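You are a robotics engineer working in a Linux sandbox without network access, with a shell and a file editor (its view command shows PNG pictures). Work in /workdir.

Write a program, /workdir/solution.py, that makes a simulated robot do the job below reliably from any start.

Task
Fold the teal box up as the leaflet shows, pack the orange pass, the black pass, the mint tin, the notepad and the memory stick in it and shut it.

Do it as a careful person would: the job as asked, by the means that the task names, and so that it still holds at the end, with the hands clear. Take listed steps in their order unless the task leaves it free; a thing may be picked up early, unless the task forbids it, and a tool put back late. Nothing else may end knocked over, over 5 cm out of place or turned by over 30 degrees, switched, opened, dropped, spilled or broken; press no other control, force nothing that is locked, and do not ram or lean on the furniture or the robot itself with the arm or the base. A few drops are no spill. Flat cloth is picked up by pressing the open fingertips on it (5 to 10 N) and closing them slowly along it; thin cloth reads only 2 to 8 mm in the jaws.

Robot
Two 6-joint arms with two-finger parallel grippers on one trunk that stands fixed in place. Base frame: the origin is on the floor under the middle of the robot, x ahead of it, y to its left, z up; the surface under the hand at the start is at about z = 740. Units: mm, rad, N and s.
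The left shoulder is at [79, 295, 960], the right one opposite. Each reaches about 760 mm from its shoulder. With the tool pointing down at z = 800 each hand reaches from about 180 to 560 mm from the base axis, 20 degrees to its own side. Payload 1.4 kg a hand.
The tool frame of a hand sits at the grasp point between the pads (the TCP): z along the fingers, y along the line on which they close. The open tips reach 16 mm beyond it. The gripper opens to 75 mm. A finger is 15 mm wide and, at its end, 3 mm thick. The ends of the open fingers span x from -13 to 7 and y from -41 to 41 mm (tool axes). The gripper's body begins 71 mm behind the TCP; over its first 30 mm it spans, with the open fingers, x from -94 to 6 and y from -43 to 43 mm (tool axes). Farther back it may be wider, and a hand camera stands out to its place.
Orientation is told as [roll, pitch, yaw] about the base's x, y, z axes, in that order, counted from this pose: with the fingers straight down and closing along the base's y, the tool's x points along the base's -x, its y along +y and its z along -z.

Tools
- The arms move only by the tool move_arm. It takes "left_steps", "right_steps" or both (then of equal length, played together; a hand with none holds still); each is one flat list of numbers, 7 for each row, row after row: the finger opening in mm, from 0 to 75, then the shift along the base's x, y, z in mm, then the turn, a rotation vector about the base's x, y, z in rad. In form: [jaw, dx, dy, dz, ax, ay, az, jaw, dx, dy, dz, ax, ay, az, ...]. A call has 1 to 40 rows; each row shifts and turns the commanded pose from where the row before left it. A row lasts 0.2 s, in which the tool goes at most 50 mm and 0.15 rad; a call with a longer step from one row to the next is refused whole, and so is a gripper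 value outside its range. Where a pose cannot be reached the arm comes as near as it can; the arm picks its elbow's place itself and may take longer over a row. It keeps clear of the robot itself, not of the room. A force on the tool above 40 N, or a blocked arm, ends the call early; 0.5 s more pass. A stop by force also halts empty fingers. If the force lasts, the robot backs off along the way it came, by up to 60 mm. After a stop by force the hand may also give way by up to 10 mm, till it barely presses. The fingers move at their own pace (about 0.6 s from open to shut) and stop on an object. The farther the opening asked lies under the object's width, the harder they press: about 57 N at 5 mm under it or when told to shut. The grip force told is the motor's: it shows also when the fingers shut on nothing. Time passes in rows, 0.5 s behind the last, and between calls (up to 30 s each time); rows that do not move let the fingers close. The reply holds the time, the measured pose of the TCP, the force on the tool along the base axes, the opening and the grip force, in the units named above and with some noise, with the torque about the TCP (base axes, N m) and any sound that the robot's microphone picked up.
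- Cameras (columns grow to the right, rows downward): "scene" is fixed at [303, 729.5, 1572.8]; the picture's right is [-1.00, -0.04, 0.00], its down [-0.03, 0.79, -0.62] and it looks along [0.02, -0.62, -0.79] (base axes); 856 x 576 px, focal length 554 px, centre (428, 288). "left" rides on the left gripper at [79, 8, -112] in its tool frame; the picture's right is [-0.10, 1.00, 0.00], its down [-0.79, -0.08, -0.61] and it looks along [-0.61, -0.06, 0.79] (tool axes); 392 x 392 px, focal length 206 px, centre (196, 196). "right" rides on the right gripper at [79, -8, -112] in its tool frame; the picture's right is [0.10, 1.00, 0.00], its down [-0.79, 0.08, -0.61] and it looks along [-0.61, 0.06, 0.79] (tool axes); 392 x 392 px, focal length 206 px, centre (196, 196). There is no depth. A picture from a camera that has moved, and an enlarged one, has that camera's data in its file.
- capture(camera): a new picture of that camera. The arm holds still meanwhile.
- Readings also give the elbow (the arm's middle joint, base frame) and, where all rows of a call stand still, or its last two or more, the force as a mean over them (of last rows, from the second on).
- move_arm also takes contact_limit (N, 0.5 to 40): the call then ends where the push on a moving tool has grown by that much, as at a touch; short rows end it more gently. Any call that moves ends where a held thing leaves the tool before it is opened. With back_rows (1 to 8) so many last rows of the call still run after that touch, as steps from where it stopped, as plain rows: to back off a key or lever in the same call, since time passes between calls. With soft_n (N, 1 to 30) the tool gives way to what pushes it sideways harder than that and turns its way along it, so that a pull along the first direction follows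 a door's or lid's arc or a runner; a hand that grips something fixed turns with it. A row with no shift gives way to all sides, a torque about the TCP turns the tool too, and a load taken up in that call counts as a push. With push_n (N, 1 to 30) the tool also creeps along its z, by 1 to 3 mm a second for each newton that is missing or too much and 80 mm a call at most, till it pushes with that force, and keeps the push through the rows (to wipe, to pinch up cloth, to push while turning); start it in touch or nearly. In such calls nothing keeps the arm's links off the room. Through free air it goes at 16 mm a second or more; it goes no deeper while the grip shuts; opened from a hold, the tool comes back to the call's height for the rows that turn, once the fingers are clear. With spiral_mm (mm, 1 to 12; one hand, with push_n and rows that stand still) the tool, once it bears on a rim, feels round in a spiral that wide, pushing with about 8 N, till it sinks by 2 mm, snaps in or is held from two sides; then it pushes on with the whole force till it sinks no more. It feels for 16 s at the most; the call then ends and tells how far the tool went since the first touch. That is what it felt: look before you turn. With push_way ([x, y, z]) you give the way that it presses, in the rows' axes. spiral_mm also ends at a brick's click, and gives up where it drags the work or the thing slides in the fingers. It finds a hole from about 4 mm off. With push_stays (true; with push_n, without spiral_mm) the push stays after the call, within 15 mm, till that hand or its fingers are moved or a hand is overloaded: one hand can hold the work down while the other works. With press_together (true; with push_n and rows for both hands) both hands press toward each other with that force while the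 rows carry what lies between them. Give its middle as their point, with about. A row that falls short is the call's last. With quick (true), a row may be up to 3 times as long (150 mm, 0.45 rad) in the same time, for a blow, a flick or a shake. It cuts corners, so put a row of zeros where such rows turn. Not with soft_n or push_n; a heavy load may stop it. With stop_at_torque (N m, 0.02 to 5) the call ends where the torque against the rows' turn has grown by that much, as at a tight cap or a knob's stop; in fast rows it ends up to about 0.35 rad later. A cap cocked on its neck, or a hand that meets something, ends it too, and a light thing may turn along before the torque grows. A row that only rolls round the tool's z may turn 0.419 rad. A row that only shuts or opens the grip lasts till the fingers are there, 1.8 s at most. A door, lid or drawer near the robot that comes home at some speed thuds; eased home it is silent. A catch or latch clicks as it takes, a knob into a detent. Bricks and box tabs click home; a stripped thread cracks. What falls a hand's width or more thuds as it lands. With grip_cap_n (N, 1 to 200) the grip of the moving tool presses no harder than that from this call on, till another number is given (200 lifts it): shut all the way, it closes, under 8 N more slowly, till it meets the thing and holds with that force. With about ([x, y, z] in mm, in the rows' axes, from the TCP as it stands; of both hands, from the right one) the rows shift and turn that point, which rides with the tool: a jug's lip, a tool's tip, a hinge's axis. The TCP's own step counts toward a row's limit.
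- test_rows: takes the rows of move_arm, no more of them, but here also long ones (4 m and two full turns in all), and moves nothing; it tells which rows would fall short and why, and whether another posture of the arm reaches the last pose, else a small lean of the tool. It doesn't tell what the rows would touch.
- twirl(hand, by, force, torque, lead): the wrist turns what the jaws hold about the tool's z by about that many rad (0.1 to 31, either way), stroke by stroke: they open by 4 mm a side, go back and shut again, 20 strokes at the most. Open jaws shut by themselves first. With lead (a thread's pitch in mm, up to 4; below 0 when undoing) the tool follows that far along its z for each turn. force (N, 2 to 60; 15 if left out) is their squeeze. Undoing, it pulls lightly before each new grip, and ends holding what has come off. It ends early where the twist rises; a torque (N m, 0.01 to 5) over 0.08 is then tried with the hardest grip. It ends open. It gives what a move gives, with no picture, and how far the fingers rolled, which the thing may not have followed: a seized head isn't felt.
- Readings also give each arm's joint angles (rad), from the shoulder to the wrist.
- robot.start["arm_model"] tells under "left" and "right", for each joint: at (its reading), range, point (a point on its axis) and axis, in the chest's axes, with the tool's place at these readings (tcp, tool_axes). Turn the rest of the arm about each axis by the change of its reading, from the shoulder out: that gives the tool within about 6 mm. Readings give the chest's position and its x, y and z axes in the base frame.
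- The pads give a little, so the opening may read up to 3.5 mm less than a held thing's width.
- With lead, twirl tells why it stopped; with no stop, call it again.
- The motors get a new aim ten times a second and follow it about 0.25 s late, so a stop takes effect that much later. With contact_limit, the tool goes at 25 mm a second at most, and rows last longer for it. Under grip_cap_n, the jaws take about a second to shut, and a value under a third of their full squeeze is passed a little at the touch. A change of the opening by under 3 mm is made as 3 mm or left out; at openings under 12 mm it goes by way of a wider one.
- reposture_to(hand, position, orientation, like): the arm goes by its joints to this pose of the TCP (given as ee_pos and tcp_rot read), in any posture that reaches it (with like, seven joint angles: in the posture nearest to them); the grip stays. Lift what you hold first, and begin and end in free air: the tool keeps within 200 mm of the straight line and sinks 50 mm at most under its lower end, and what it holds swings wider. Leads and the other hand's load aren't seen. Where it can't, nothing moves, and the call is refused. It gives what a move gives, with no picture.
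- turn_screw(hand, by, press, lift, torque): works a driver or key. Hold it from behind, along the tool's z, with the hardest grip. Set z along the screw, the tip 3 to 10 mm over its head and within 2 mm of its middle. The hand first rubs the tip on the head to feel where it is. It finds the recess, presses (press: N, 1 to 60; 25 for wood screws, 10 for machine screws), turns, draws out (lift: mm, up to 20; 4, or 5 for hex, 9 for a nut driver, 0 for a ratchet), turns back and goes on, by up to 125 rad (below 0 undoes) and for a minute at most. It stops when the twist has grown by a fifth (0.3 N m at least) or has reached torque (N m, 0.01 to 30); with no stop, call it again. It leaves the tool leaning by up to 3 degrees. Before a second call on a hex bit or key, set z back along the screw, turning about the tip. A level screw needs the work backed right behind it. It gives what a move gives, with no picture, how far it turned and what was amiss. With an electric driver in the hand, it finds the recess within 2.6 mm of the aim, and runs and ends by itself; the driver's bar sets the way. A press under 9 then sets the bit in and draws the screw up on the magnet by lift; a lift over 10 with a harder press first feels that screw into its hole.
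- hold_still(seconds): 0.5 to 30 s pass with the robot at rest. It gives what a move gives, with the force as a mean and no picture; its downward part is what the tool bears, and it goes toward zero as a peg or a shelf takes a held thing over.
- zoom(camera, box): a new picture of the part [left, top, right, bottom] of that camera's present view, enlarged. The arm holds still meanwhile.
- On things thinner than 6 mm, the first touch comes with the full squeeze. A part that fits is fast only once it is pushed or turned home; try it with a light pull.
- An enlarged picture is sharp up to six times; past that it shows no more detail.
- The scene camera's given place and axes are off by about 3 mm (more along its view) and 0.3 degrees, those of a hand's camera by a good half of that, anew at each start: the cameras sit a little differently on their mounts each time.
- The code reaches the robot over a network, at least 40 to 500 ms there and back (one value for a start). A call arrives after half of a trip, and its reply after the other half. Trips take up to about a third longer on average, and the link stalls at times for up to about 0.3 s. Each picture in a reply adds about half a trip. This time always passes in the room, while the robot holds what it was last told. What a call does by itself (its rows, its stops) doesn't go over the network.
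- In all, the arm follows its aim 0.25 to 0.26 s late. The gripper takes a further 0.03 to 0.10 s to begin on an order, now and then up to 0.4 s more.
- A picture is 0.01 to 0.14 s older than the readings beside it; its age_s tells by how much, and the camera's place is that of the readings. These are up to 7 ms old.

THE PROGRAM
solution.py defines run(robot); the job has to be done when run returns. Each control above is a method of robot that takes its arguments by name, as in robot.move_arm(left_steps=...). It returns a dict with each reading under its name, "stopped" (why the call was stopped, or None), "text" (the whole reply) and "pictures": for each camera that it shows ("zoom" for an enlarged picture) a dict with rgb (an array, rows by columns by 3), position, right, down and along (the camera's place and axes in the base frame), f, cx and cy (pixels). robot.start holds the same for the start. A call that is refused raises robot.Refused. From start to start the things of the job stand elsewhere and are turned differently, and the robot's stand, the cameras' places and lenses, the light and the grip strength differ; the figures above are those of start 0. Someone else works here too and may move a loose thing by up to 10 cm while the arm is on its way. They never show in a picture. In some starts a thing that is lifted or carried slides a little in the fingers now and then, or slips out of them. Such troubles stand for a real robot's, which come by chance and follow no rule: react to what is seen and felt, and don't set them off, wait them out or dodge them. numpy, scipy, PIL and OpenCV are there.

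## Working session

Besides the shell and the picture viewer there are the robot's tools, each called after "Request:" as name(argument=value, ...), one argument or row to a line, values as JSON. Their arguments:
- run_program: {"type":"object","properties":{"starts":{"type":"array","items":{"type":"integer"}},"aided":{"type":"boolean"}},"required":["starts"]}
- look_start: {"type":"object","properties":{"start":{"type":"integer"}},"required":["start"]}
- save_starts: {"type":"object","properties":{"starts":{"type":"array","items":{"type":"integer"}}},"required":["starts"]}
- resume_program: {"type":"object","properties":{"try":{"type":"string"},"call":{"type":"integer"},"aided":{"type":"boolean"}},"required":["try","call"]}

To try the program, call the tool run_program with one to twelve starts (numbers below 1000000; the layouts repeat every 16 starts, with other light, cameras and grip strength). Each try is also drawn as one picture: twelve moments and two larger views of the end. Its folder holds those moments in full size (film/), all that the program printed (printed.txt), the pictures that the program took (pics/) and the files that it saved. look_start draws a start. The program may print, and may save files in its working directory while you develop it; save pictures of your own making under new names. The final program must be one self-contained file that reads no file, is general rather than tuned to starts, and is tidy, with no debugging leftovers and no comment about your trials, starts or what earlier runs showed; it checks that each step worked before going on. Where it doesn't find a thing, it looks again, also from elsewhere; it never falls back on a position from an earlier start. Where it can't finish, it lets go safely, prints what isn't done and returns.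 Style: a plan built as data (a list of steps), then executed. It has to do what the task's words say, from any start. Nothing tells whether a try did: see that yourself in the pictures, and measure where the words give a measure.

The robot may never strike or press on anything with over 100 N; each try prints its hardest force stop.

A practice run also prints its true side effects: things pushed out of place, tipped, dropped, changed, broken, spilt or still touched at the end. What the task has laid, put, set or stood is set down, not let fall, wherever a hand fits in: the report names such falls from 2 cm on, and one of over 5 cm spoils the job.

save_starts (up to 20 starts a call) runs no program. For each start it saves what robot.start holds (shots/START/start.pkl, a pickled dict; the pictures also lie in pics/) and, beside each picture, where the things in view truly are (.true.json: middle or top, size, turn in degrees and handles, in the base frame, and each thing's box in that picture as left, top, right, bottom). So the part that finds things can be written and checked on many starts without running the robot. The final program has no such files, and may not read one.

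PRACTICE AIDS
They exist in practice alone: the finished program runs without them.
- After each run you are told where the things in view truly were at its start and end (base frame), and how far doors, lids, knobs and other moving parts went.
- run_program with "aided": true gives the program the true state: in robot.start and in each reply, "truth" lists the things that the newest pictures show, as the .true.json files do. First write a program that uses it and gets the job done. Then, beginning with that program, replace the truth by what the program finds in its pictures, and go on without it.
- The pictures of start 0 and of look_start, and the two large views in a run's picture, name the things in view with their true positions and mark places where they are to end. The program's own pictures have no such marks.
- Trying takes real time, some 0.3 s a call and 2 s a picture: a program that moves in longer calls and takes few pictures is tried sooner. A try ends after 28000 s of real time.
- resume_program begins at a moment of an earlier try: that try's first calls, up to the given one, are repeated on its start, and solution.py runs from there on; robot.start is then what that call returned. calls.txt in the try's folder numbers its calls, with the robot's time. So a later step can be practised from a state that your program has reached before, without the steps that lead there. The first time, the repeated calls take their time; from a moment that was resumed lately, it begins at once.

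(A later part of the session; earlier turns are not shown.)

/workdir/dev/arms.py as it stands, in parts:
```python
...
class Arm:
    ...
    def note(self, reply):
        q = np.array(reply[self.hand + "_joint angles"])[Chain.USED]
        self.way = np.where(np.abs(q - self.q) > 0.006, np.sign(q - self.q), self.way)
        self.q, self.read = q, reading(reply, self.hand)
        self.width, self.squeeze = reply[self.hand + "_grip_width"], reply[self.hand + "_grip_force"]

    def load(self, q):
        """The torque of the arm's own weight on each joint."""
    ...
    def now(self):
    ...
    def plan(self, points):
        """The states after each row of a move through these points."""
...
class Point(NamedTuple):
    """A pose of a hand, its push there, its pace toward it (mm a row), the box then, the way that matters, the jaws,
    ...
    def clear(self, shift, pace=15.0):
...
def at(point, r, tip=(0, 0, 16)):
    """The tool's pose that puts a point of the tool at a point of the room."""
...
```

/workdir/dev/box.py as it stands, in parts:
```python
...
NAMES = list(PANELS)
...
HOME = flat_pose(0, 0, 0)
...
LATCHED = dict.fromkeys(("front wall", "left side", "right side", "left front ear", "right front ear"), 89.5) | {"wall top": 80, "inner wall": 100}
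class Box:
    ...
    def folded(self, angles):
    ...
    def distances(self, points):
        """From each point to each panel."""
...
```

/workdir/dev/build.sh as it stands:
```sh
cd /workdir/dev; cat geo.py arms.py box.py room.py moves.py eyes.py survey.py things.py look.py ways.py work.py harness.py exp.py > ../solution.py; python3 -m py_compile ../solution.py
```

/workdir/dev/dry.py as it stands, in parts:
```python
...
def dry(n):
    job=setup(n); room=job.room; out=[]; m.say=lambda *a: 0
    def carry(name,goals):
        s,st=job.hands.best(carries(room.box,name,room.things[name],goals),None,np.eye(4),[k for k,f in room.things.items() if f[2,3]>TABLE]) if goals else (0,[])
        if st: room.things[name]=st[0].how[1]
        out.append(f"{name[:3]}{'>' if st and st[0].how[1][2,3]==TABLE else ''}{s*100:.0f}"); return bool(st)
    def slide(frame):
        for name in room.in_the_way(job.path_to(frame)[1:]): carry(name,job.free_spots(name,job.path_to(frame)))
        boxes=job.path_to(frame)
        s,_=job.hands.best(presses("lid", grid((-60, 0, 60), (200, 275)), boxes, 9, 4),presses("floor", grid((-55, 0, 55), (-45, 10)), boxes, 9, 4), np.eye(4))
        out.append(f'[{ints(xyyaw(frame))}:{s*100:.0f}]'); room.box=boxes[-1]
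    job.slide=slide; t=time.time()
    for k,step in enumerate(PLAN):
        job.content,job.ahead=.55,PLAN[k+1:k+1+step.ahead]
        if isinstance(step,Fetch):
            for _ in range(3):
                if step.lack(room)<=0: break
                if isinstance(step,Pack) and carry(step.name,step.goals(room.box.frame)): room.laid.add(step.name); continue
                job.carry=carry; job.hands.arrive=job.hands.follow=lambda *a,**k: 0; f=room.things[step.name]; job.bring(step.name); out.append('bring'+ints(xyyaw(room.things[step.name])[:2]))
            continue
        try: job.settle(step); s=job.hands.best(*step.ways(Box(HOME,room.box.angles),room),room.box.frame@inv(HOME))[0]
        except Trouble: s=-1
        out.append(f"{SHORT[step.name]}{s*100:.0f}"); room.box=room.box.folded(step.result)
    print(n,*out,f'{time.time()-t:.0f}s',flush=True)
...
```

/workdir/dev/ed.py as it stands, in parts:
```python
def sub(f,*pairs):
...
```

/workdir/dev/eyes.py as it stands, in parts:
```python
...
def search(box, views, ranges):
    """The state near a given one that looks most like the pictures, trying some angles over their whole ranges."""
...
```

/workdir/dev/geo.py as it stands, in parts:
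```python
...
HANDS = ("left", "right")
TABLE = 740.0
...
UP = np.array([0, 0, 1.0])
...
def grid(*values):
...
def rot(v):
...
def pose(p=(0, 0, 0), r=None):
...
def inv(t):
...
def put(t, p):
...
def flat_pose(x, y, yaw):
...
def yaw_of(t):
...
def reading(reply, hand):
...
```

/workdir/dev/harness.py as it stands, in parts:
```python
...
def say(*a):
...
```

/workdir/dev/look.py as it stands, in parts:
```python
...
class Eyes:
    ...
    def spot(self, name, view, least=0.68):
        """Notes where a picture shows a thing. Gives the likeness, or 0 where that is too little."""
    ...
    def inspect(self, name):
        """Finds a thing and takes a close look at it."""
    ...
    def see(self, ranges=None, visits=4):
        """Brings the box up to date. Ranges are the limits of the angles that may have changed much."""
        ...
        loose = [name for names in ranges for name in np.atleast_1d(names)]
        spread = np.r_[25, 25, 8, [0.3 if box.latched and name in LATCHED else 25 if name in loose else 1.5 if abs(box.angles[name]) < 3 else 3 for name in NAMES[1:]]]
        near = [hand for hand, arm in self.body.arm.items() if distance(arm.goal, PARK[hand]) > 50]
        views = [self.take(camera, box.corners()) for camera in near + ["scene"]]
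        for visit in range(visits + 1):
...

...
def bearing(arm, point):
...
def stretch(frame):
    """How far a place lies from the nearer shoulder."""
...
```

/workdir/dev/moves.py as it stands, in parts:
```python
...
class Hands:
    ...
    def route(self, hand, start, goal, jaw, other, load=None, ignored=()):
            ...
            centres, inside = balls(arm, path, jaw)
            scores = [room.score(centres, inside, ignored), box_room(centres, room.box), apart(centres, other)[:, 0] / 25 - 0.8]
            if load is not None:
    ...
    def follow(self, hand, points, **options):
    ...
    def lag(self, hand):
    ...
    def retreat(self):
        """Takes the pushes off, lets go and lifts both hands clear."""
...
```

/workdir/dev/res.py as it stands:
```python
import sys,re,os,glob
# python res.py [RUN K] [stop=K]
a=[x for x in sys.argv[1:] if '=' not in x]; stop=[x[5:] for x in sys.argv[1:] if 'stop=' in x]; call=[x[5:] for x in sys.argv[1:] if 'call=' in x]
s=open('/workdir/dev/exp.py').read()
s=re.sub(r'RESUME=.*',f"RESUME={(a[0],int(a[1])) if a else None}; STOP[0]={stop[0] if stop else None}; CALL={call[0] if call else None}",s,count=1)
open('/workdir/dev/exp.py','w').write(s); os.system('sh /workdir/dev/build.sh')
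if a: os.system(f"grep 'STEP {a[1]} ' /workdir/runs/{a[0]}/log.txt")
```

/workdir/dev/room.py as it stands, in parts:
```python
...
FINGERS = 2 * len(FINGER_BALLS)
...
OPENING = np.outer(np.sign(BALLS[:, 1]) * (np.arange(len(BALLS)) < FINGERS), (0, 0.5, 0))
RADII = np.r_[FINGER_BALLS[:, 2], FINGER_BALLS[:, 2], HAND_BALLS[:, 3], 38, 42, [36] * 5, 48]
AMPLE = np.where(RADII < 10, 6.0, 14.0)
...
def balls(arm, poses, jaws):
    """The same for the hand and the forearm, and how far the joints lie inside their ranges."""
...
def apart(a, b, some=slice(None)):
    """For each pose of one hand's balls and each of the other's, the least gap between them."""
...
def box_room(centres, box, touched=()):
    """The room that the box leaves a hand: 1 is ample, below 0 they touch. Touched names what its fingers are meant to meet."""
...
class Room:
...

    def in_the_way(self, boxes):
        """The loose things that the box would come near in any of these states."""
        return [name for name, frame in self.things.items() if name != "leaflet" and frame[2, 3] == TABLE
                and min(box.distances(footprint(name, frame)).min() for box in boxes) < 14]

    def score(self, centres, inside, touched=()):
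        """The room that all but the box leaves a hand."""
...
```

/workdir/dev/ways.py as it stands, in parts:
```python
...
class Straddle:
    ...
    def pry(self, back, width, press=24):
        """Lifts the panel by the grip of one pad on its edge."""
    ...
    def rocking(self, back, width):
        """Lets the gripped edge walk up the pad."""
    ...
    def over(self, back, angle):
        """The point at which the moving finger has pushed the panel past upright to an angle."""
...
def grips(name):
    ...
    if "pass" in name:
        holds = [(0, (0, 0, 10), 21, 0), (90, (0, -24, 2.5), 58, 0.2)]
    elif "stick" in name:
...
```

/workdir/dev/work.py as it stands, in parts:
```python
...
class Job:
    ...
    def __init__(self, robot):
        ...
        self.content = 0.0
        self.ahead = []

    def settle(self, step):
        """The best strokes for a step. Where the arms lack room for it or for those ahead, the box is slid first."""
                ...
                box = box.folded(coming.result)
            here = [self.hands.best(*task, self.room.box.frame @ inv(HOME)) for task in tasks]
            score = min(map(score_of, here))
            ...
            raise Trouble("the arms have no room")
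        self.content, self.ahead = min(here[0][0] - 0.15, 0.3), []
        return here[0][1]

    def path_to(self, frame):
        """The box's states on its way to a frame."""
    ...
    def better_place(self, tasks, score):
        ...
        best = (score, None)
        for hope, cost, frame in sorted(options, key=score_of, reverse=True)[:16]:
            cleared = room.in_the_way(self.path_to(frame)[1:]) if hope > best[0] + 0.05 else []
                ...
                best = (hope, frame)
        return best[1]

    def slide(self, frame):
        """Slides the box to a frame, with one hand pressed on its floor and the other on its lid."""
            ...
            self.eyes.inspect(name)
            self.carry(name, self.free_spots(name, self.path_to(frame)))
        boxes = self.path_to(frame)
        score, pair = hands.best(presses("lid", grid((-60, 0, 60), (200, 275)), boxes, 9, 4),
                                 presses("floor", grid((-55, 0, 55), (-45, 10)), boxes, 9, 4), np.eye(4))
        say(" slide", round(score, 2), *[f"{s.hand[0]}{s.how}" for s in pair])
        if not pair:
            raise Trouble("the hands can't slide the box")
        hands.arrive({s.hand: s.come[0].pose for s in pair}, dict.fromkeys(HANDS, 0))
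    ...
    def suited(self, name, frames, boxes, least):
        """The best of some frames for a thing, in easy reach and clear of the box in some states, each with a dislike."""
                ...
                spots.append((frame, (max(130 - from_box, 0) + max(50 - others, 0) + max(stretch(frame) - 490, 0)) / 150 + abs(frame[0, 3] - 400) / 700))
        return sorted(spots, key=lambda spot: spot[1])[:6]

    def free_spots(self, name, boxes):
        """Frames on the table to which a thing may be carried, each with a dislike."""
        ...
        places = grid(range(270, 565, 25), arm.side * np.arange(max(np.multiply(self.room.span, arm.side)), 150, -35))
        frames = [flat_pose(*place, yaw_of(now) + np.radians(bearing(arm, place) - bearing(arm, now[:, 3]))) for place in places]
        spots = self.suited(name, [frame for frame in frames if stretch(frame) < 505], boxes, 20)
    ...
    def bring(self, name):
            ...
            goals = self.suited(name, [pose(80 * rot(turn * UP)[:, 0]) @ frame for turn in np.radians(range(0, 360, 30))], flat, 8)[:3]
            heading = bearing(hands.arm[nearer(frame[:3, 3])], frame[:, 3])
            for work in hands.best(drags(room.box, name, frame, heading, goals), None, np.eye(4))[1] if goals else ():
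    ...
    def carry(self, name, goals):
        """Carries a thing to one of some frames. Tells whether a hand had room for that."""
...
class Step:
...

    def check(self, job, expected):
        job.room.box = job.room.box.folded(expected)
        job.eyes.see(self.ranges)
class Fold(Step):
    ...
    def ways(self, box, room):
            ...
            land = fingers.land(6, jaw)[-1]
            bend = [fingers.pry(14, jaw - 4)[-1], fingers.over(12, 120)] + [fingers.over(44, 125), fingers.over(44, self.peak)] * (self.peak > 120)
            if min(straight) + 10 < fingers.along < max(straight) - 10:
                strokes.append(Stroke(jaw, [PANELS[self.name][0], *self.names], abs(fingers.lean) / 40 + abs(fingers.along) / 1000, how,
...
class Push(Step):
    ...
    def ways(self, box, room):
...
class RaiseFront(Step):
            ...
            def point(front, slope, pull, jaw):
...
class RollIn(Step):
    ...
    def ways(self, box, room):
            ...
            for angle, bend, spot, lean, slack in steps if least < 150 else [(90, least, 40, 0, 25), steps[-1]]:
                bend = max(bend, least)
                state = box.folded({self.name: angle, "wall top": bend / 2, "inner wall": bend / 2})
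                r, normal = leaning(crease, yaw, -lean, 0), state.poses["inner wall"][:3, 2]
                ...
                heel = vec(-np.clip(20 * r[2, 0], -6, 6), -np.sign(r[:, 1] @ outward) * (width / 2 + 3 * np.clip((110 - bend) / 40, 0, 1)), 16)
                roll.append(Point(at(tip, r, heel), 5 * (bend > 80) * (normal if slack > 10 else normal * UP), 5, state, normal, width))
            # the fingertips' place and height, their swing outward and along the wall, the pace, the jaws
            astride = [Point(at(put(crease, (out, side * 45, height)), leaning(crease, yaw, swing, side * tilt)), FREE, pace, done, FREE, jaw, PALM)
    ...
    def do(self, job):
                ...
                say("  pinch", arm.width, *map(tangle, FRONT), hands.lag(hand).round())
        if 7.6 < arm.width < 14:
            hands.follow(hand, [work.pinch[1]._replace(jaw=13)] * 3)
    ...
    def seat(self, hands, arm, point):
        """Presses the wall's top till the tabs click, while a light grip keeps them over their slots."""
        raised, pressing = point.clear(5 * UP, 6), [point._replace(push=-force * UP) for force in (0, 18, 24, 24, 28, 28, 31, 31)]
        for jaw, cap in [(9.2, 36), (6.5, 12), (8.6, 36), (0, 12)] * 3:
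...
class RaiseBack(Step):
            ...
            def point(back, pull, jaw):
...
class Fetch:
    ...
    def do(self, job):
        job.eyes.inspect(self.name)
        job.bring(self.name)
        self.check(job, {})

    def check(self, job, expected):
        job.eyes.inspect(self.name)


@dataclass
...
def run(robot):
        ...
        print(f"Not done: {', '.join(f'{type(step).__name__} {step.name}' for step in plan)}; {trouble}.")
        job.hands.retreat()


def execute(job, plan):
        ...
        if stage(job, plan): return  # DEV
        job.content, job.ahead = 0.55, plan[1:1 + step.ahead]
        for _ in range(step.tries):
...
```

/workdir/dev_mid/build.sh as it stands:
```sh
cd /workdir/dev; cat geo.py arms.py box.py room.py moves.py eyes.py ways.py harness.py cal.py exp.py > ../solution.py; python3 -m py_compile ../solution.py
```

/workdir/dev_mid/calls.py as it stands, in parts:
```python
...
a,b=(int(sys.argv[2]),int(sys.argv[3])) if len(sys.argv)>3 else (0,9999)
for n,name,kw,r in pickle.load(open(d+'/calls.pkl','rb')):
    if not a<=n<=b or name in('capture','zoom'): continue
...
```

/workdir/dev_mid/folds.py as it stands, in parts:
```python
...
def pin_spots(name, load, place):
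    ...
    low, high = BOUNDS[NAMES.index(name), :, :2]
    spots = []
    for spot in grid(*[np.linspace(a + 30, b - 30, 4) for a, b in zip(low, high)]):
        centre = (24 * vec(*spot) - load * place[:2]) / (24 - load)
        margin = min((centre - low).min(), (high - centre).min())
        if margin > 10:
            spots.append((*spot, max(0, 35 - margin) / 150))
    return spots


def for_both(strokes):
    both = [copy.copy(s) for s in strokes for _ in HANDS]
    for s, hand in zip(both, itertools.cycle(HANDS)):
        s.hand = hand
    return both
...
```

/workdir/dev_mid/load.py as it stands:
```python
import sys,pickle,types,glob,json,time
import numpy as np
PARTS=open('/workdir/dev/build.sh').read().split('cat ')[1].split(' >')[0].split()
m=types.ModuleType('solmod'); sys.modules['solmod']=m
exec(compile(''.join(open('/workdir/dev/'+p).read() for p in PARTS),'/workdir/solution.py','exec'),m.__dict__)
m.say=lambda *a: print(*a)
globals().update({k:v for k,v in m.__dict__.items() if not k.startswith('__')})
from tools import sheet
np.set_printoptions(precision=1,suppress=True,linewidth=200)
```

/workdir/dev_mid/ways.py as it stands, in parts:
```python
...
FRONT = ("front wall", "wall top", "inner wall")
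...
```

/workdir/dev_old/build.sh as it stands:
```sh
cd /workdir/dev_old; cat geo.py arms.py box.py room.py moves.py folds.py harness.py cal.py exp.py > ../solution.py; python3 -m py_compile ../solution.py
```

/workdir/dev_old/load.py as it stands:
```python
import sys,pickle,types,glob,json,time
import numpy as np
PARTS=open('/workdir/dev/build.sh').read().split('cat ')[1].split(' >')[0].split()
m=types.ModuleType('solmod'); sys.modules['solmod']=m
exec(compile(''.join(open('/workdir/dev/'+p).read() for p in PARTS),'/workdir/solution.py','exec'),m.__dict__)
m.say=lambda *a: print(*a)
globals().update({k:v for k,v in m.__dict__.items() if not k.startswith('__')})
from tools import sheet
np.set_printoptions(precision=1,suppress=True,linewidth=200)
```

```bash
cd /workdir/runs; sed -n '/STEP 19/,/STEP 22/p' 082_start40/log.txt | cut -c1-190; cd ../dev; python calls.py 082_start40 621 632 | cut -c1-250
```

```text
[606] STEP 19 RaiseBack back wall t 1337 cpu 92
[606]  settle [0.67, 1.0, 0.92, 0.49, -0.08, 0.76, 0.74] l('left lid wing', 0) r(60, -35, 45, 18, 45) [395. -60.  10.]
[606]  slide 1.0 l(0, 275, 225, 0, 0) r(-55, -45, 0, 0, 0)
[616]  see lrs 255/324 402,-74,9 e1,0,0 l0,1,0 r-1,0,1
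[616]  settle [0.88, 1.0, 0.92, 1.0, 0.89, 0.84, 0.91] l('left lid wing', 12) r(60, -35, 90, 18, 90) 
[621]  see lrs 272/310 402,-73,9 e2,0,0 l-2,3,1 r1,-2,2
[625] STOP None ['left  row 20 (row 20: the arm would meet the other arm; short by 3.0 mm and 0.0 rad)']
[625] TROUBLE an arm was stopped (out of reach)
[626] STOP stopped in row 2 (right hand): the force on the tool passed its limit at 40 N (the readings are from after the stop); the commanded pose is now the measured one []
[634]  see lrs 261/292 401,-74,10 e1,0,0 l-2,1,1 r1,-2,2 B5~1(10)
[634]  settle [0.88] l('left lid wing', 12) r(60, -35, 90, 18, 90) 
[639]  see lrs 269/335 402,-75,10 e1,0,0 l-2,3,1 r1,-2,1 Lid2~2(-3)
[643] STOP None ['left  row 18 (row 18: the arm would meet the other arm; short by 7.0 mm and 0.017 rad)']
[643] TROUBLE an arm was stopped (out of reach)
[652]  see lrs 255/305 401,-76,11 e1,0,0 l-1,1,2 r1,-1,2 B7~1(12)
[652]  settle [0.88] l('left lid wing', 12) r(60, -35, 90, 18, 90) 
[657]  see lrs 265/329 401,-76,11 e1,0,0 l-2,3,1 r1,-2,2 Lid2~1(-3)
[661] STOP None ['left  row 17 (row 17: the arm would meet the other arm; short by 8.0 mm and 0.017 rad)']
[661] TROUBLE an arm was stopped (out of reach)
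[670]  see lrs 257/301 400,-77,11 e1,0,0 l-2,0,1 r0,-1,2 B8~1(13)
[670] STEP 20 Pack orange pass t 1451 cpu 100
[672]   spot ora r 0.92 376,-516,-167 e0,1 z748
[672]  carry orange pass right 21 lean 0.0 [ 351. -107. -169.]
[675]   spot ora r 0.9 376,-514,-166 e0,3 z748
[677]   grip 20.5 [ 3.  2. -1.]
[680]  see rs 234/297 400,-77,11 e1,0,0 r0,0,1 B8~1(13)
[685]   spot ora r 0.9 356,-112,-169 e3,-2 z751
[685] STEP 21 Pack black pass t 1493 cpu 101
[687]   spot bla r 0.9 522,-505,74 e0,1 z748
[687]  carry black pass right 58 lean 38.0 [ 457.  -86. -169.]
[689]   spot bla r 0.91 522,-505,74 e0,1 z748
[691]   grip 38.8 [2. 1. 2.]
[691] TROUBLE the black pass isn't gripped as meant
[699]   spot bla r 0.93 501,-529,72 e2,3 z748
[701]   spot bla r 0.92 501,-531,72 e2,0 z748
[701]  carry black pass right 58 lean 38.0 [ 457.  -86. -169.]
[704]   spot bla r 0.91 498,-531,72 e0,0 z748
[706]   grip 0.0 [-1. -0.  1.]
[706] TROUBLE the black pass isn't gripped as meant
[714]   spot bla r 0.93 475,-554,67 e1,0 z748
[716]   spot bla r 0.91 475,-555,67 e1,-1 z748
[716]  carry black pass right 21 lean 24.0 [ 457.  -86. -169.]
[719]   spot bla r 0.87 475,-554,68 e1,0 z748
[721]   grip 20.5 [ 1.  2. -2.]
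[724]  see rs 175/253 400,-77,11 e1,0,0 r0,0,1
[729]   spot bla r 0.92 460,-89,-170 e0,2 z751
[729] STEP 22 Pack mint tin t 1576 cpu 105
622 t1372.0 Rx13 d[ -48.5  -21.8 -132.8] ->[ 470.2 -104.8  757. ] F[ 0.2  0.1 22.1] w0.0 q[ 24  53  77  47  72 -72]
623 t1374.6 Lx9 d[  2.7 -15.2 -62.4] ->[269.2 128.  774.8] F[-0.5  1.3  1.7] w28.1 q[ 38  17 137  16  78 -41]
624 t1377.7 Lx5 d[0. 0. 0.] ->[269.3 129.3 773.3] F[-0.6  1.1  0.4] w2.7 q[ 38  17 137  15  78 -40]
625 t1382.7 Lx32 d[  8.  -24.8  56.4] ->[280.2  49.8 871.5] F[-2.4  4.1 -5.5] w2.7 q[ 53  32  90  65  91 -27] left hand out of reach, approached as far as the arm can: row 20 (row 20: the arm would meet the other arm; short by 3.0 mm and 0.0 rad)
626 t1383.8 Lx4 d[-2.1  3.4 -6. ] ->[282.7  48.9 873.5] F[0.2 0.4 1.6] w14.4 q[ 52  32  90  65  91 -27] stops so far: 1, the hardest at 40 N stopped in row 2 (right hand): the force on the tool passed its limit at 40 N (the readings are from after th
627 t1384.9 Lx1 d[ 2.9 -5.2  9.9] ->[282.9  43.8 879.9] F[ 1.6 -2.9 -1.7] w14.4 q[ 52  30  91  63  90 -28] stops so far: 1, the hardest at 40 N
628 t1386.5 Rx4 d[ 8.   2.  10.7] ->[ 474.5 -105.2  762. ] F[-0.3 -0.4 -0.8] w0.0 q[ 24  53  77  47  72 -72] stops so far: 1, the hardest at 40 N
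629 t1388.4 Rx5 d[ -2.5  -1.9 100.8] ->[ 475.3 -105.8  864.2] F[ 3.2  0.8 -1.7] w0.0 q[ 24  45  67  64  72 -72] stops so far: 1, the hardest at 40 N
630 t1389.5 stops so far: 1, the hardest at 40 N
631 t1390.5 stops so far: 1, the hardest at 40 N
```

```bash
cd /workdir/dev; cat > /tmp/d.py <<'EOF'
from load import *
import re
n,(job,plan,W)=pickle.load(open('/workdir/runs/082_start40/ck_19.pkl','rb'))
def boxpts(z0,z1): return np.array(grid(np.linspace(-94,8,12),np.linspace(-67,67,14),np.linspace(z0,z1,14)))
for d in sorted(glob.glob('/workdir/runs/0[3-8]*')):
    try: C=pickle.load(open(d+'/calls.pkl','rb'))
    except Exception: continue
    for c in C:
        r=c[3]
        if 'meet the other arm' in r['text'] and 'left_ee_pos' in r:
            P={h:reading(r,h) for h in HANDS}
            B={}
            for h in HANDS:
                a=job.hands.arm[h]; e=a.errors; a.errors=e*0; B[h]=balls(a,P[h],r[h+'_grip_width'])[0]; a.errors=e
            g=cdist(B['left'],B['right'])-RADII[:,None]-RADII; i,j=np.unravel_index(g.argmin(),g.shape)
            print(d[-11:],c[0],'gap',g.min().round(),i-FINGERS,j-FINGERS,'boxes',[cdist(put(P['left'],boxpts(-54,z)),put(P['right'],boxpts(-54,z))).min().round() for z in (-90,-120,-160,-200)],r['left_contact_force'],r['right_contact_force'])
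EOF
./py /tmp/d.py
```

```text
/033_start0 64 gap 8.0 0 20 boxes [np.float64(39.0), np.float64(10.0), np.float64(5.0), np.float64(6.0)] [1.2, 0.0, -1.3] [-6.4, -3.1, 18.0]
/033_start0 72 gap 13.0 -4 20 boxes [np.float64(82.0), np.float64(54.0), np.float64(23.0), np.float64(19.0)] [0.4, 0.1, -0.2] [-6.3, 0.0, 16.6]
/065_start0 388 gap 68.0 20 24 boxes [np.float64(78.0), np.float64(77.0), np.float64(77.0), np.float64(77.0)] [-0.8, 3.2, -4.9] [-2.0, -2.2, 21.4]
/065_start0 389 gap 63.0 20 24 boxes [np.float64(82.0), np.float64(77.0), np.float64(77.0), np.float64(77.0)] [-0.6, 0.2, -1.1] [-2.0, -0.7, 21.6]
/065_start0 411 gap 67.0 20 24 boxes [np.float64(78.0), np.float64(77.0), np.float64(77.0), np.float64(77.0)] [-1.8, 5.7, -4.9] [-2.6, -1.8, 21.1]
082_start40 625 gap 55.0 20 24 boxes [np.float64(55.0), np.float64(47.0), np.float64(47.0), np.float64(47.0)] [-2.4, 4.1, -5.5] [-2.1, -0.2, 22.7]
082_start40 643 gap 57.0 20 24 boxes [np.float64(56.0), np.float64(50.0), np.float64(50.0), np.float64(50.0)] [-1.9, 3.8, -6.3] [-2.1, -1.0, 23.1]
082_start40 661 gap 59.0 20 24 boxes [np.float64(56.0), np.float64(50.0), np.float64(50.0), np.float64(51.0)] [-1.8, 3.7, -6.7] [-0.1, 1.1, 23.1]
```

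```bash
cd /workdir/dev; grep -B4 -A4 "STOP" ../runs/082_start45/log.txt | cut -c1-150; python calls.py 082_start45 173 177 | cut -c1-150; cat > /tmp/d.py <<'EOF'
import pickle,glob,numpy as np,re
# end forces of pry calls
out=[]
for d in sorted(glob.glob('/workdir/runs/082*')):
    C={c[0]:c for c in pickle.load(open(d+'/calls.pkl','rb'))}
    how=None
    for l in open(d+'/log.txt'):
        if 'STEP' in l: st=l.split()[2]; k=0
        if 'settle' in l: m=re.search(r'[lr]\(.*?\)',l); how=m and m[0]
        if ' lift ' in l:
            n=int(l[1:l.index(']')]); c=C[n]; h='left' if 'left_steps' in c[2] else 'right'; F=c[3][h+'_contact_force']; k+=1
            out.append((round(np.linalg.norm(F)),d[-2:],st,k,how,F,c[3][h+'_grip_force']))
out.sort(reverse=True)
for o in out[:8]: print(*o)
print(len(out),np.percentile([o[0] for o in out],(10,50,90)))
EOF
./py /tmp/d.py
```

```text
[163]   lift 66 65.1 63.5 60.5 51.8 50.0 42.4 G 0.0
[167]  see rs 275/308 395,-103,23 e-1,1,0 r1,-2,0 Ls34~1(34)
[167]  settle [1.0] r(90, 0, 0) 
[173]   stand 1.4 58 55.4 5.3 [-1. -3. -1.] [-4.3, -2.5, 22.0]
[176] STOP stopped in row 7 (right hand): the force on the tool passed its limit at 40 N (the readings are from after the stop); the commanded pose is
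[176] TROUBLE an arm was stopped (stopped in row 7 (right hand): the force on the tool passed its limit at 40 N (the readings are from after the stop)
[184]  see rs 98/246 424,-105,26 e8,-6,2 r0,0,0 Ls41~7(85)! Rs83~1(95)!
[186]  see rsr 156/334 424,-106,26 e7,-4,1 r0,0,0 r2,0,2 Ls42~6(61)! Rs83~1(95)! Rb-49~2(-43)
[189]  see rsrl 219/441 422,-107,26 e6,-4,1 r3,2,-2 r1,0,2 l1,0,5 Ls59~2(61) Rs83~1(95)! Rb-51~1(-43)!
173 t329.1 Rx7 d[-40.6 -28.7 -22.8] ->[ 284.7 -152.1  754.9] F[-4.3 -2.5 22. ] w55.4 q[ 24  24 135  24  91  95]
174 t332.6 Rx14 d[-9.3 -3.5  1.1] ->[ 287.  -151.8  754.5] F[ 1.2 -2.2 18.2] w45.1 q[ 23  24 135  23  89  94]
175 t335.1 Rx8 d[28.3 12.3 -4.1] ->[ 301.7 -144.6  755.2] F[-0.3 -3.5 19.4] w15.4 q[ 24  27 130  26  90  95]
176 t337.5 Rx7 d[54.2 27.8 -8.2] ->[ 307.1 -141.   764.6] F[-1.1 -0.5  1.2] w5.1 q[24 49 95 67 90 94] stops so far: 1, the hardest at 40 N stopped in 
177 t339.0 Lx4 d[-1.5 -2.4  0. ] ->[249.  480.9 994.2] F[0.2 0.  1.6] w0.0 q[-35   2 100  75  94 -38] stops so far: 1, the hardest at 40 N
23 45 13 4 r(90, 20, -13) [-4.0, -2.9, 22.3] 8.1
22 39 13 2 r(90, 20, -13) [-0.6, -2.9, 21.3] 8.0
21 45 5 3 r(-90, 0, 0) [1.1, -2.2, 21.1] 0.1
21 40 13 4 r(90, 20, -13) [-2.5, -1.6, 20.7] 0.0
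21 39 18 3 l(-90, 0, 20) [-4.1, 1.7, 20.2] 0.1
21 39 18 1 l(-90, 0, 20) [-1.0, 1.6, 20.5] 4.5
21 35 5 3 r(-90, 0, 0) [-1.1, -0.9, 20.6] 2.4
21 32 5 1 r(-90, 0, -20) [-1.0, -1.8, 20.5] 0.0
175 [15.  17.  19.6]
```

```bash
cd /workdir/dev; cat > /tmp/e.py <<'EOF'
from ed import sub
sub('room.py','HAND_BALLS[:, 3], 38, 42,','HAND_BALLS[:, 3], 46, 42,')
sub('ways.py','holds = [(0, (0, 0, 10), 21, 0), (90, (0, -24, 2.5), 58, 0.2)]','holds = [(0, (0, 0, 10), 21, 0)]')
sub('look.py','''        spread = np.r_[25, 25, 8, [0.3 if box.latched and name in LATCHED else 25 if name in loose else 1.5 if abs(box.angles[name]) < 3 else 3 for name in NAMES[1:]]]
''','''        fast = {"back wall", "lid"} - set(loose) | set(LATCHED if box.latched else ())
        spread = np.r_[25, 25, 8, [0.2 if name in fast else 25 if name in loose else 1.5 if abs(box.angles[name]) < 3 else 3 for name in NAMES[1:]]]
''')
sub('moves.py',('            scores = [room.score(centres, inside, ignored), box_room','        return best\n\n    def arrive'),
'''            away = np.clip(np.minimum(*(np.linalg.norm(centres[:, 0] - end[0], axis=1) for end in centres[[0, -1]])) / 12, 1, 6)
            over_box = np.minimum(box_room(centres, room.box) / away, 1)
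            if load is not None:
                over_box = np.minimum(over_box, [(room.box.distances(put(step, load)).min() - 9) / 20 for step in path])
            scores = np.min([room.score(centres, inside, ignored), over_box, apart(centres, other)[:, 0] / 25 - 0.8], 0)
            best = max(best, (0.7 * scores.min() + 0.3 * over_box.min() * (scores.min() > 0) - 0.03 * k, list(path[1:])), key=score_of)
            if all(room.min() > min(room[0], room[-1]) - 0.1 for room in (scores, over_box)):
                break
''')
sub('moves.py','if all(room.min() > min(room[0], room[-1]) - 0.1 for room in (scores, over_box)):','if all(along.min() > min(along[0], along[-1]) - 0.1 for along in (scores, over_box)):')
sub('work.py',
'''        self.ahead = []

''','''        self.ahead, self.chosen, self.failed = [], [], []

''',
'''            here = [self.hands.best(''','''            for ways in filter(None, tasks[0]):
                ways.dislikes += [0.4 * self.failed.count(stroke.how) for stroke in ways.strokes]
            here = [self.hands.best(''',
'''        self.content, self.ahead = min(here[0][0] - 0.15, 0.3), []
''','''        self.content, self.ahead, self.chosen = min(here[0][0] - 0.15, 0.3), [], [stroke.how for stroke in here[0][1]]
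''',
('''        for hope, cost, frame in sorted(options, key=score_of, reverse=True)[:16]:''','''        return best[1]

    def slide'''),
'''        for k, (hope, cost, frame) in enumerate(sorted(options, key=score_of, reverse=True)):
            if hope < best[0] + 0.05 or k >= (16 if best[0] > 0.2 else 150):
                break
            cleared = room.in_the_way(self.path_to(frame)[1:])
            for task in tasks:
                if hope > best[0] + 0.05:
                    hope = min(hope, hands.best(*task, frame @ inv(HOME), cleared)[0] - cost)
            if hope > best[0] + 0.05 and all(self.free_spots(name, self.path_to(frame)) for name in cleared):
                best = (hope, frame)
''',
'''            self.carry(name, self.free_spots(name, self.path_to(frame)))
        boxes = self.path_to(frame)
''','''            self.bring(name, self.path_to(frame))
        boxes = self.path_to(frame)
''',
'''        if not pair:
            raise''','''        if not pair or self.room.in_the_way(boxes[1:], 3):
            raise''',
('''        frames = [flat_pose(*place''','''            heading = bearing('''),
'''        spots = []
        for turn in (0, -0.6, 0.6, np.pi / 2):
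            frames = [flat_pose(*place, yaw_of(now) + turn + np.radians(bearing(arm, place) - bearing(arm, now[:, 3]))) for place in places]
            spots += [(frame, dislike + abs(turn) / 5) for frame, dislike in self.suited(name, [f for f in frames if stretch(f) < 520], boxes, 20)]
        return spots

    def bring(self, name, boxes=None):
        """Puts a thing where it is easy to take, clear of the box; one that no hand can grip is drawn along the table."""
        hands, room, frame = self.hands, self.room, self.room.things[name]
        boxes = boxes or [room.box.folded({"back wall": 0, "lid": 0})]
        if not self.carry(name, self.free_spots(name, boxes)) and frame[2, 3] == TABLE:
            goals = self.suited(name, [pose(80 * rot(turn * UP)[:, 0]) @ frame for turn in np.radians(range(0, 360, 30))], boxes, 8)[:3]
''',
'''key=lambda spot: spot[1])[:6]''','''key=lambda spot: spot[1])[:5]''',
'''            bend = [fingers.pry(14, jaw - 4)[-1], fingers.over(12, 120)] + [fingers.over(44, 125), fingers.over(44, self.peak)] * (self.peak > 120)
''','''            bend = fingers.rocking(14, jaw)[2:5:2] + [fingers.pry(14, jaw - 4)[-1], fingers.over(12, 120)]
            bend += [fingers.over(44, 125), fingers.over(44, self.peak)] * (self.peak > 120)
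''',
('''        raised, pressing = point.clear(5''','''    def check(self, job, expected):\n        if "click"'''),
'''        def press(jaw, cap):
            raised = point.clear(5 * UP, 6)
            hands.follow(arm.hand, [raised] + [raised._replace(jaw=13)] * 3 + [raised._replace(jaw=jaw)] * 5, grip_cap_n=cap)
            hands.follow(arm.hand, [point._replace(push=-force * UP) for force in (0, 24, 24, 28, 28, 31, 31, 0)])
            say("  seat", jaw, arm.width, arm.squeeze, *map(tangle, FRONT), hands.body.heard)

        for jaw, cap in [(6.5, 12), (8.8, 36), (0, 12)] * 4:
            if hands.body.heard.count("click") < 2:
                press(jaw, cap)
        press(10, 36)

''',
'''        if 7.6 < arm.width < 14:''','''        if arm.width < 14 and hands.lag(hand)[2] > -27:''',
'''                bend = max(bend, least)
''','''                bend = max(bend, least if least > 150 else min(least, 184 - angle))
''',
'''                roll.append(Point(at(tip, r, heel), 5 * (bend > 80) * (normal if slack > 10 else normal * UP), 5, state, normal, width))
''','''                push = 5 * (bend > 80) * (normal if slack > 10 else normal * UP) - 7 * (least > 90 and 70 < angle < 90) * outward
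                roll.append(Point(at(tip, r, heel), push, 5, state, normal, width))
''',
'''        job.bring(self.name)
        self.check(job, {})

    def check(self, job, expected):
        job.eyes.inspect(self.name)
''','''        job.bring(self.name)
        job.eyes.inspect(self.name)

    def check(self, job, expected):
        job.eyes.see()
        job.eyes.inspect(self.name)
''',
'''        job.content, job.ahead = 0.55, plan[1:1 + step.ahead]''','''        job.content, job.ahead, job.failed = 0.55, plan[1:1 + step.ahead], []''',
'''                job.hands.retreat()
                step.check''','''                job.failed += job.chosen
                job.hands.retreat()
                step.check''')
sub('room.py','def in_the_way(self, boxes):','def in_the_way(self, boxes, margin=14):','for box in boxes) < 14]','for box in boxes) < margin]')
sub('dry.py',"for name in room.in_the_way(job.path_to(frame)[1:]): carry(name,job.free_spots(name,job.path_to(frame)))","for name in room.in_the_way(job.path_to(frame)[1:]): job.bring(name,job.path_to(frame))\n        if room.in_the_way(job.path_to(frame)[1:],3): out.append('BLOCKED')",
"    job.slide=slide;","    job.carry=carry; job.hands.arrive=job.hands.follow=lambda *a,**k: 0; job.slide=slide;")
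EOF
./py /tmp/e.py; python res.py 082_start39 15 stop=16 call=444;  (./py dry.py 0,3,6,10,2,8,12,5 & ./py dry.py 4,14,7,13,1,9,11,15; wait) | sed 's/\[[-0-9,]*:\(100\|9.\)\]/s/g'
```

```text
[401] STEP 15 RollIn front wall t 853 cpu 68
4 bla>76 bring520,-443 not>58 bring520,414 ora>100 s Rs77 Rs65 s Ls46 Ls79 Lf80 Lb59 min>92 s Rf75 Rb65 s T96 F66 F48 s Rw100 s Lw40 Fl98 B84 ora100 bla92 min100 not86 mem92 Lid56 30s
0 Rs98 Rs77 s Ls96 Ls89 s Lf80 Lb75 s Rf80 Rb65 T100 F71 F48 Rw100 s Lw100 Fl100 s B91 ora100 bla92 min100 not92 mem92 Lid100 31s
3 bla>76 bring395,-568 mem>84 bring470,404 Rs100 Rs79 Ls72 Ls61 s Lf80 Lb75 s Rf80 Rb65 s T100 s F71 F48 Rw68 s Lw99 Fl95 s B96 ora100 bla92 min-100 min>25 bring270,404 min79 not73 mem92 Lid100 26s
14 bla>44 bring495,-310 not>76 bring395,638 s Rs90 Rs84 s Ls100 Ls85 Lf80 Lb62 s Rf80 Rb73 s T62 s F66 s F48 Rw96 s Lw98 Fl100 B96 ora100 bla92 min67 not92 mem92 Lid82 31s
6 bla-100 bring613,-275 bla>44 bring545,-221 min>76 bring395,647 mem-100 bring635,414 mem-100 bring565,454 mem>35 s Rs85 Rs71 s Ls70 Ls82 Lf80 Lb75 s Rf80 Rb69 s T75 s F65 F45 s Rw96 s Lw55 Fl98 s B96 ora100 bla92 min92 not100 mem92 Lid92 36s
7 mem>76 bring395,596 s Rs98 Rs89 s Ls100 Ls92 s Lf80 Lb75 s Rf80 Rb65 T100 F71 F47 Rw100 s Lw100 Fl100 B96 ora100 bla92 min100 not92 mem92 Lid92 36s
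10 bla>52 bring545,-301 Rs100 Rs96 s Ls100 Ls85 ora>100 s Lf80 Lb65 s Rf80 Rb75 s T100 F71 F48 s Rw96 s Lw100 s Fl100 ora>86 s B80 ora84 bla81 min84 not84 mem100 Lid92 30s
13 s Rs100 Rs85 s Ls91 Ls89 not>100 s Lf80 Lb62 s Rf80 Rb65 T100 F71 F47 Rw100 s Lw100 Fl100 s B90 ora100 bla84 min100 not92 mem92 Lid100 27s
2 mem>76 bring395,474 s Rs98 Rs87 s Ls100 Ls96 s Lf80 Lb72 s Rf80 Rb65 T100 F71 F45 Rw100 s Lw98 Fl98 s B88 ora100 bla84 min100 not-100 not>83 bring495,439 not92 mem92 Lid100 42s
1 mem>52 bring520,489 s Rs96 Rs84 s Ls98 Ls88 s Lf80 Lb75 s Rf80 Rb65 s T72 F66 F48 Rw100 s Lw100 Fl100 B96 ora100 bla92 min100 not100 mem92 Lid100 42s
8 bla>23 bring270,-577 mem>84 bring395,405 Rs96 Rs77 s Ls100 Ls92 Lf80 Lb75 s Rf78 Rb65 s T100 F71 F48 Rw68 Lw81 Fl100 s B88 ora100 bla84 min100 not92 mem92 Lid100 30s
9 s Rs96 Rs84 s Ls96 Ls82 Lf80 Lb75 s Rf80 Rb65 s T100 F71 F48 Rw100 s Lw96 Fl100 B96 ora100 bla84 min79 not67 mem84 Lid95 37s
12 s Rs98 Rs89 ora>100 s Ls100 Ls92 min>100 s Lf80 Lb54 s Rf80 Rb65 T100 F71 F47 Rw100 s Lw100 Fl100 s B91 ora100 bla92 min100 not92 mem92 Lid100 35s
11 Rs68 Rs67 s Ls96 Ls88 not>100 s Lf80 Lb75 s Rf80 Rb73 s T100 F66 F48 Rw100 s Lw100 Fl100 B96 ora76 bla92 min92 not92 mem92 Lid100 33s
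5 Rs66 Rs74 s Ls97 Ls96 s Lf80 Lb54 s Rf80 Rb65 T100 F71 F47 Rw100 s Lw100 Fl100 s B90 ora68 bla92 min65 not-100 not>81 bring420,429 not92 mem92 Lid100 28s
15 s Rs98 Rs84 s Ls97 Ls96 s Lf80 Lb75 s Rf80 Rb65 T100 F71 F48 Rw100 s Lw100 Fl100 s B91 ora100 bla92 min100 not92 mem92 Lid100 35s
```

Request:
resume_program(
  try="082_start39",
  call=444,
  aided=true,
)

```text
start 39: the program ran to its end; ended at 1018 s after 30 calls; force stops 1, the hardest at 82 N; side effects: none; picture: runs/083_start39/film.png
truly, at the start (base frame, mm): teal box middle [475.0, -81.0, 741.0], turned -1.0 degrees; orange pass middle [337.0, -441.0, 748.0], turned 43.0 degrees; teal box inside top [475.0, -80.0, 743.0], turned -1.0 degrees; black pass middle [495.0, -419.0, 748.0], turned 125.0 degrees; mint tin middle [306.0, 386.0, 749.0], turned -19.0 degrees; notepad middle [485.0, 536.0, 749.0], turned 55.0 degrees; memory stick middle [650.0, 455.0, 749.0], turned 15.0 degrees; teal box left front ear middle [340.0, -196.0, 741.0], turned to -0.0 degrees (shut 90.0, open 0.0); teal box inner wall middle [472.0, -259.0, 741.0], turned to -0.0 degrees (shut 90.0, open 0.0); green lanyard head middle [350.0, -739.0, 795.0], turned -90.0 degrees; teal box wall top middle [472.0, -229.0, 741.0], turned to -0.0 degrees (shut 90.0, open 0.0); teal box lid flap middle [482.0, 258.0, 741.0], turned to 0.0 degrees (shut 90.0, open 0.0); teal box front wall middle [473.0, -200.0, 741.0], turned to -0.0 degrees (shut 90.0, open 0.0); pass sleeve middle [250.0, -811.0, 784.0], turned -90.0 degrees; teal box left side middle [342.0, -79.0, 741.0], turned to 0.0 degrees (shut 90.0, open 0.0); teal box left lid wing middle [357.0, 156.0, 741.0], turned to 0.0 degrees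 (shut 90.0, open 0.0)
truly, at the end (base frame, mm): teal box middle [348.0, -96.0, 741.0], turned 14.0 degrees; orange pass middle [337.0, -441.0, 748.0], turned 43.0 degrees; teal box inside top [348.0, -95.0, 743.0], turned 14.0 degrees; black pass middle [495.0, -419.0, 748.0], turned 125.0 degrees; mint tin middle [306.0, 386.0, 749.0], turned -19.0 degrees; notepad middle [485.0, 536.0, 749.0], turned 55.0 degrees; memory stick middle [395.0, 594.0, 749.0], turned 39.0 degrees; teal box wall top middle [369.0, -182.0, 795.0], turned to 89.5 degrees (shut 90.0, open 0.0); teal box right back ear middle [404.0, 3.0, 768.0], turned to 100.2 degrees (shut 90.0, open 0.0); teal box left front ear middle [294.0, -201.0, 768.0], turned to 89.6 degrees (shut 90.0, open 0.0); teal box inner wall middle [368.0, -179.0, 769.0], turned to 89.7 degrees (shut 90.0, open 0.0); teal box front wall middle [370.0, -186.0, 768.0], turned to 89.5 degrees (shut 90.0, open 0.0); teal box back wall middle [320.0, 19.0, 741.0], turned to -0.0 degrees (shut 90.0, open 0.0); teal box left back ear middle [253.0, -29.0, 768.0], turned to 91.0 degrees (shut 90.0, open 0.0); teal box right side middle [451.0, -71.0, 768.0], turned to 90.8 degrees (shut 90.0, open 0.0); teal box left side middle [245.0, -122.0, 768.0], turned to 90.2 degrees (shut 90.0, open 0.0)
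truly, parts that move: teal box left front ear turns from 90 (shut) to 0 (open) degrees: -0 at the start, -73.6 to 138.7 on the way, 89.6 at the end; teal box inner wall turns from 90 (shut) to 0 (open) degrees: -0 at the start, -0.1 to 110.5 on the way, 89.7 at the end; teal box wall top turns from 90 (shut) to 0 (open) degrees: -0 at the start, -0 to 96.7 on the way, 89.5 at the end; teal box lid flap turns from 90 (shut) to 0 (open) degrees: 0 at the start, 0 to 0.2 on the way, 0.2 at the end; teal box front wall turns from 90 (shut) to 0 (open) degrees: -0 at the start, -0.1 to 90.5 on the way, 89.5 at the end; teal box left side turns from 90 (shut) to 0 (open) degrees: 0 at the start, 0 to 159.6 on the way, 90.2 at the end; teal box left lid wing turns from 90 (shut) to 0 (open) degrees: 0 at the start, 0 to 0.1 on the way, 0.1 at the end; teal box back wall turns from 90 (shut) to 0 (open) degrees: -0 at the start, -0.1 to 1.7 on the way, -0 at the end
```

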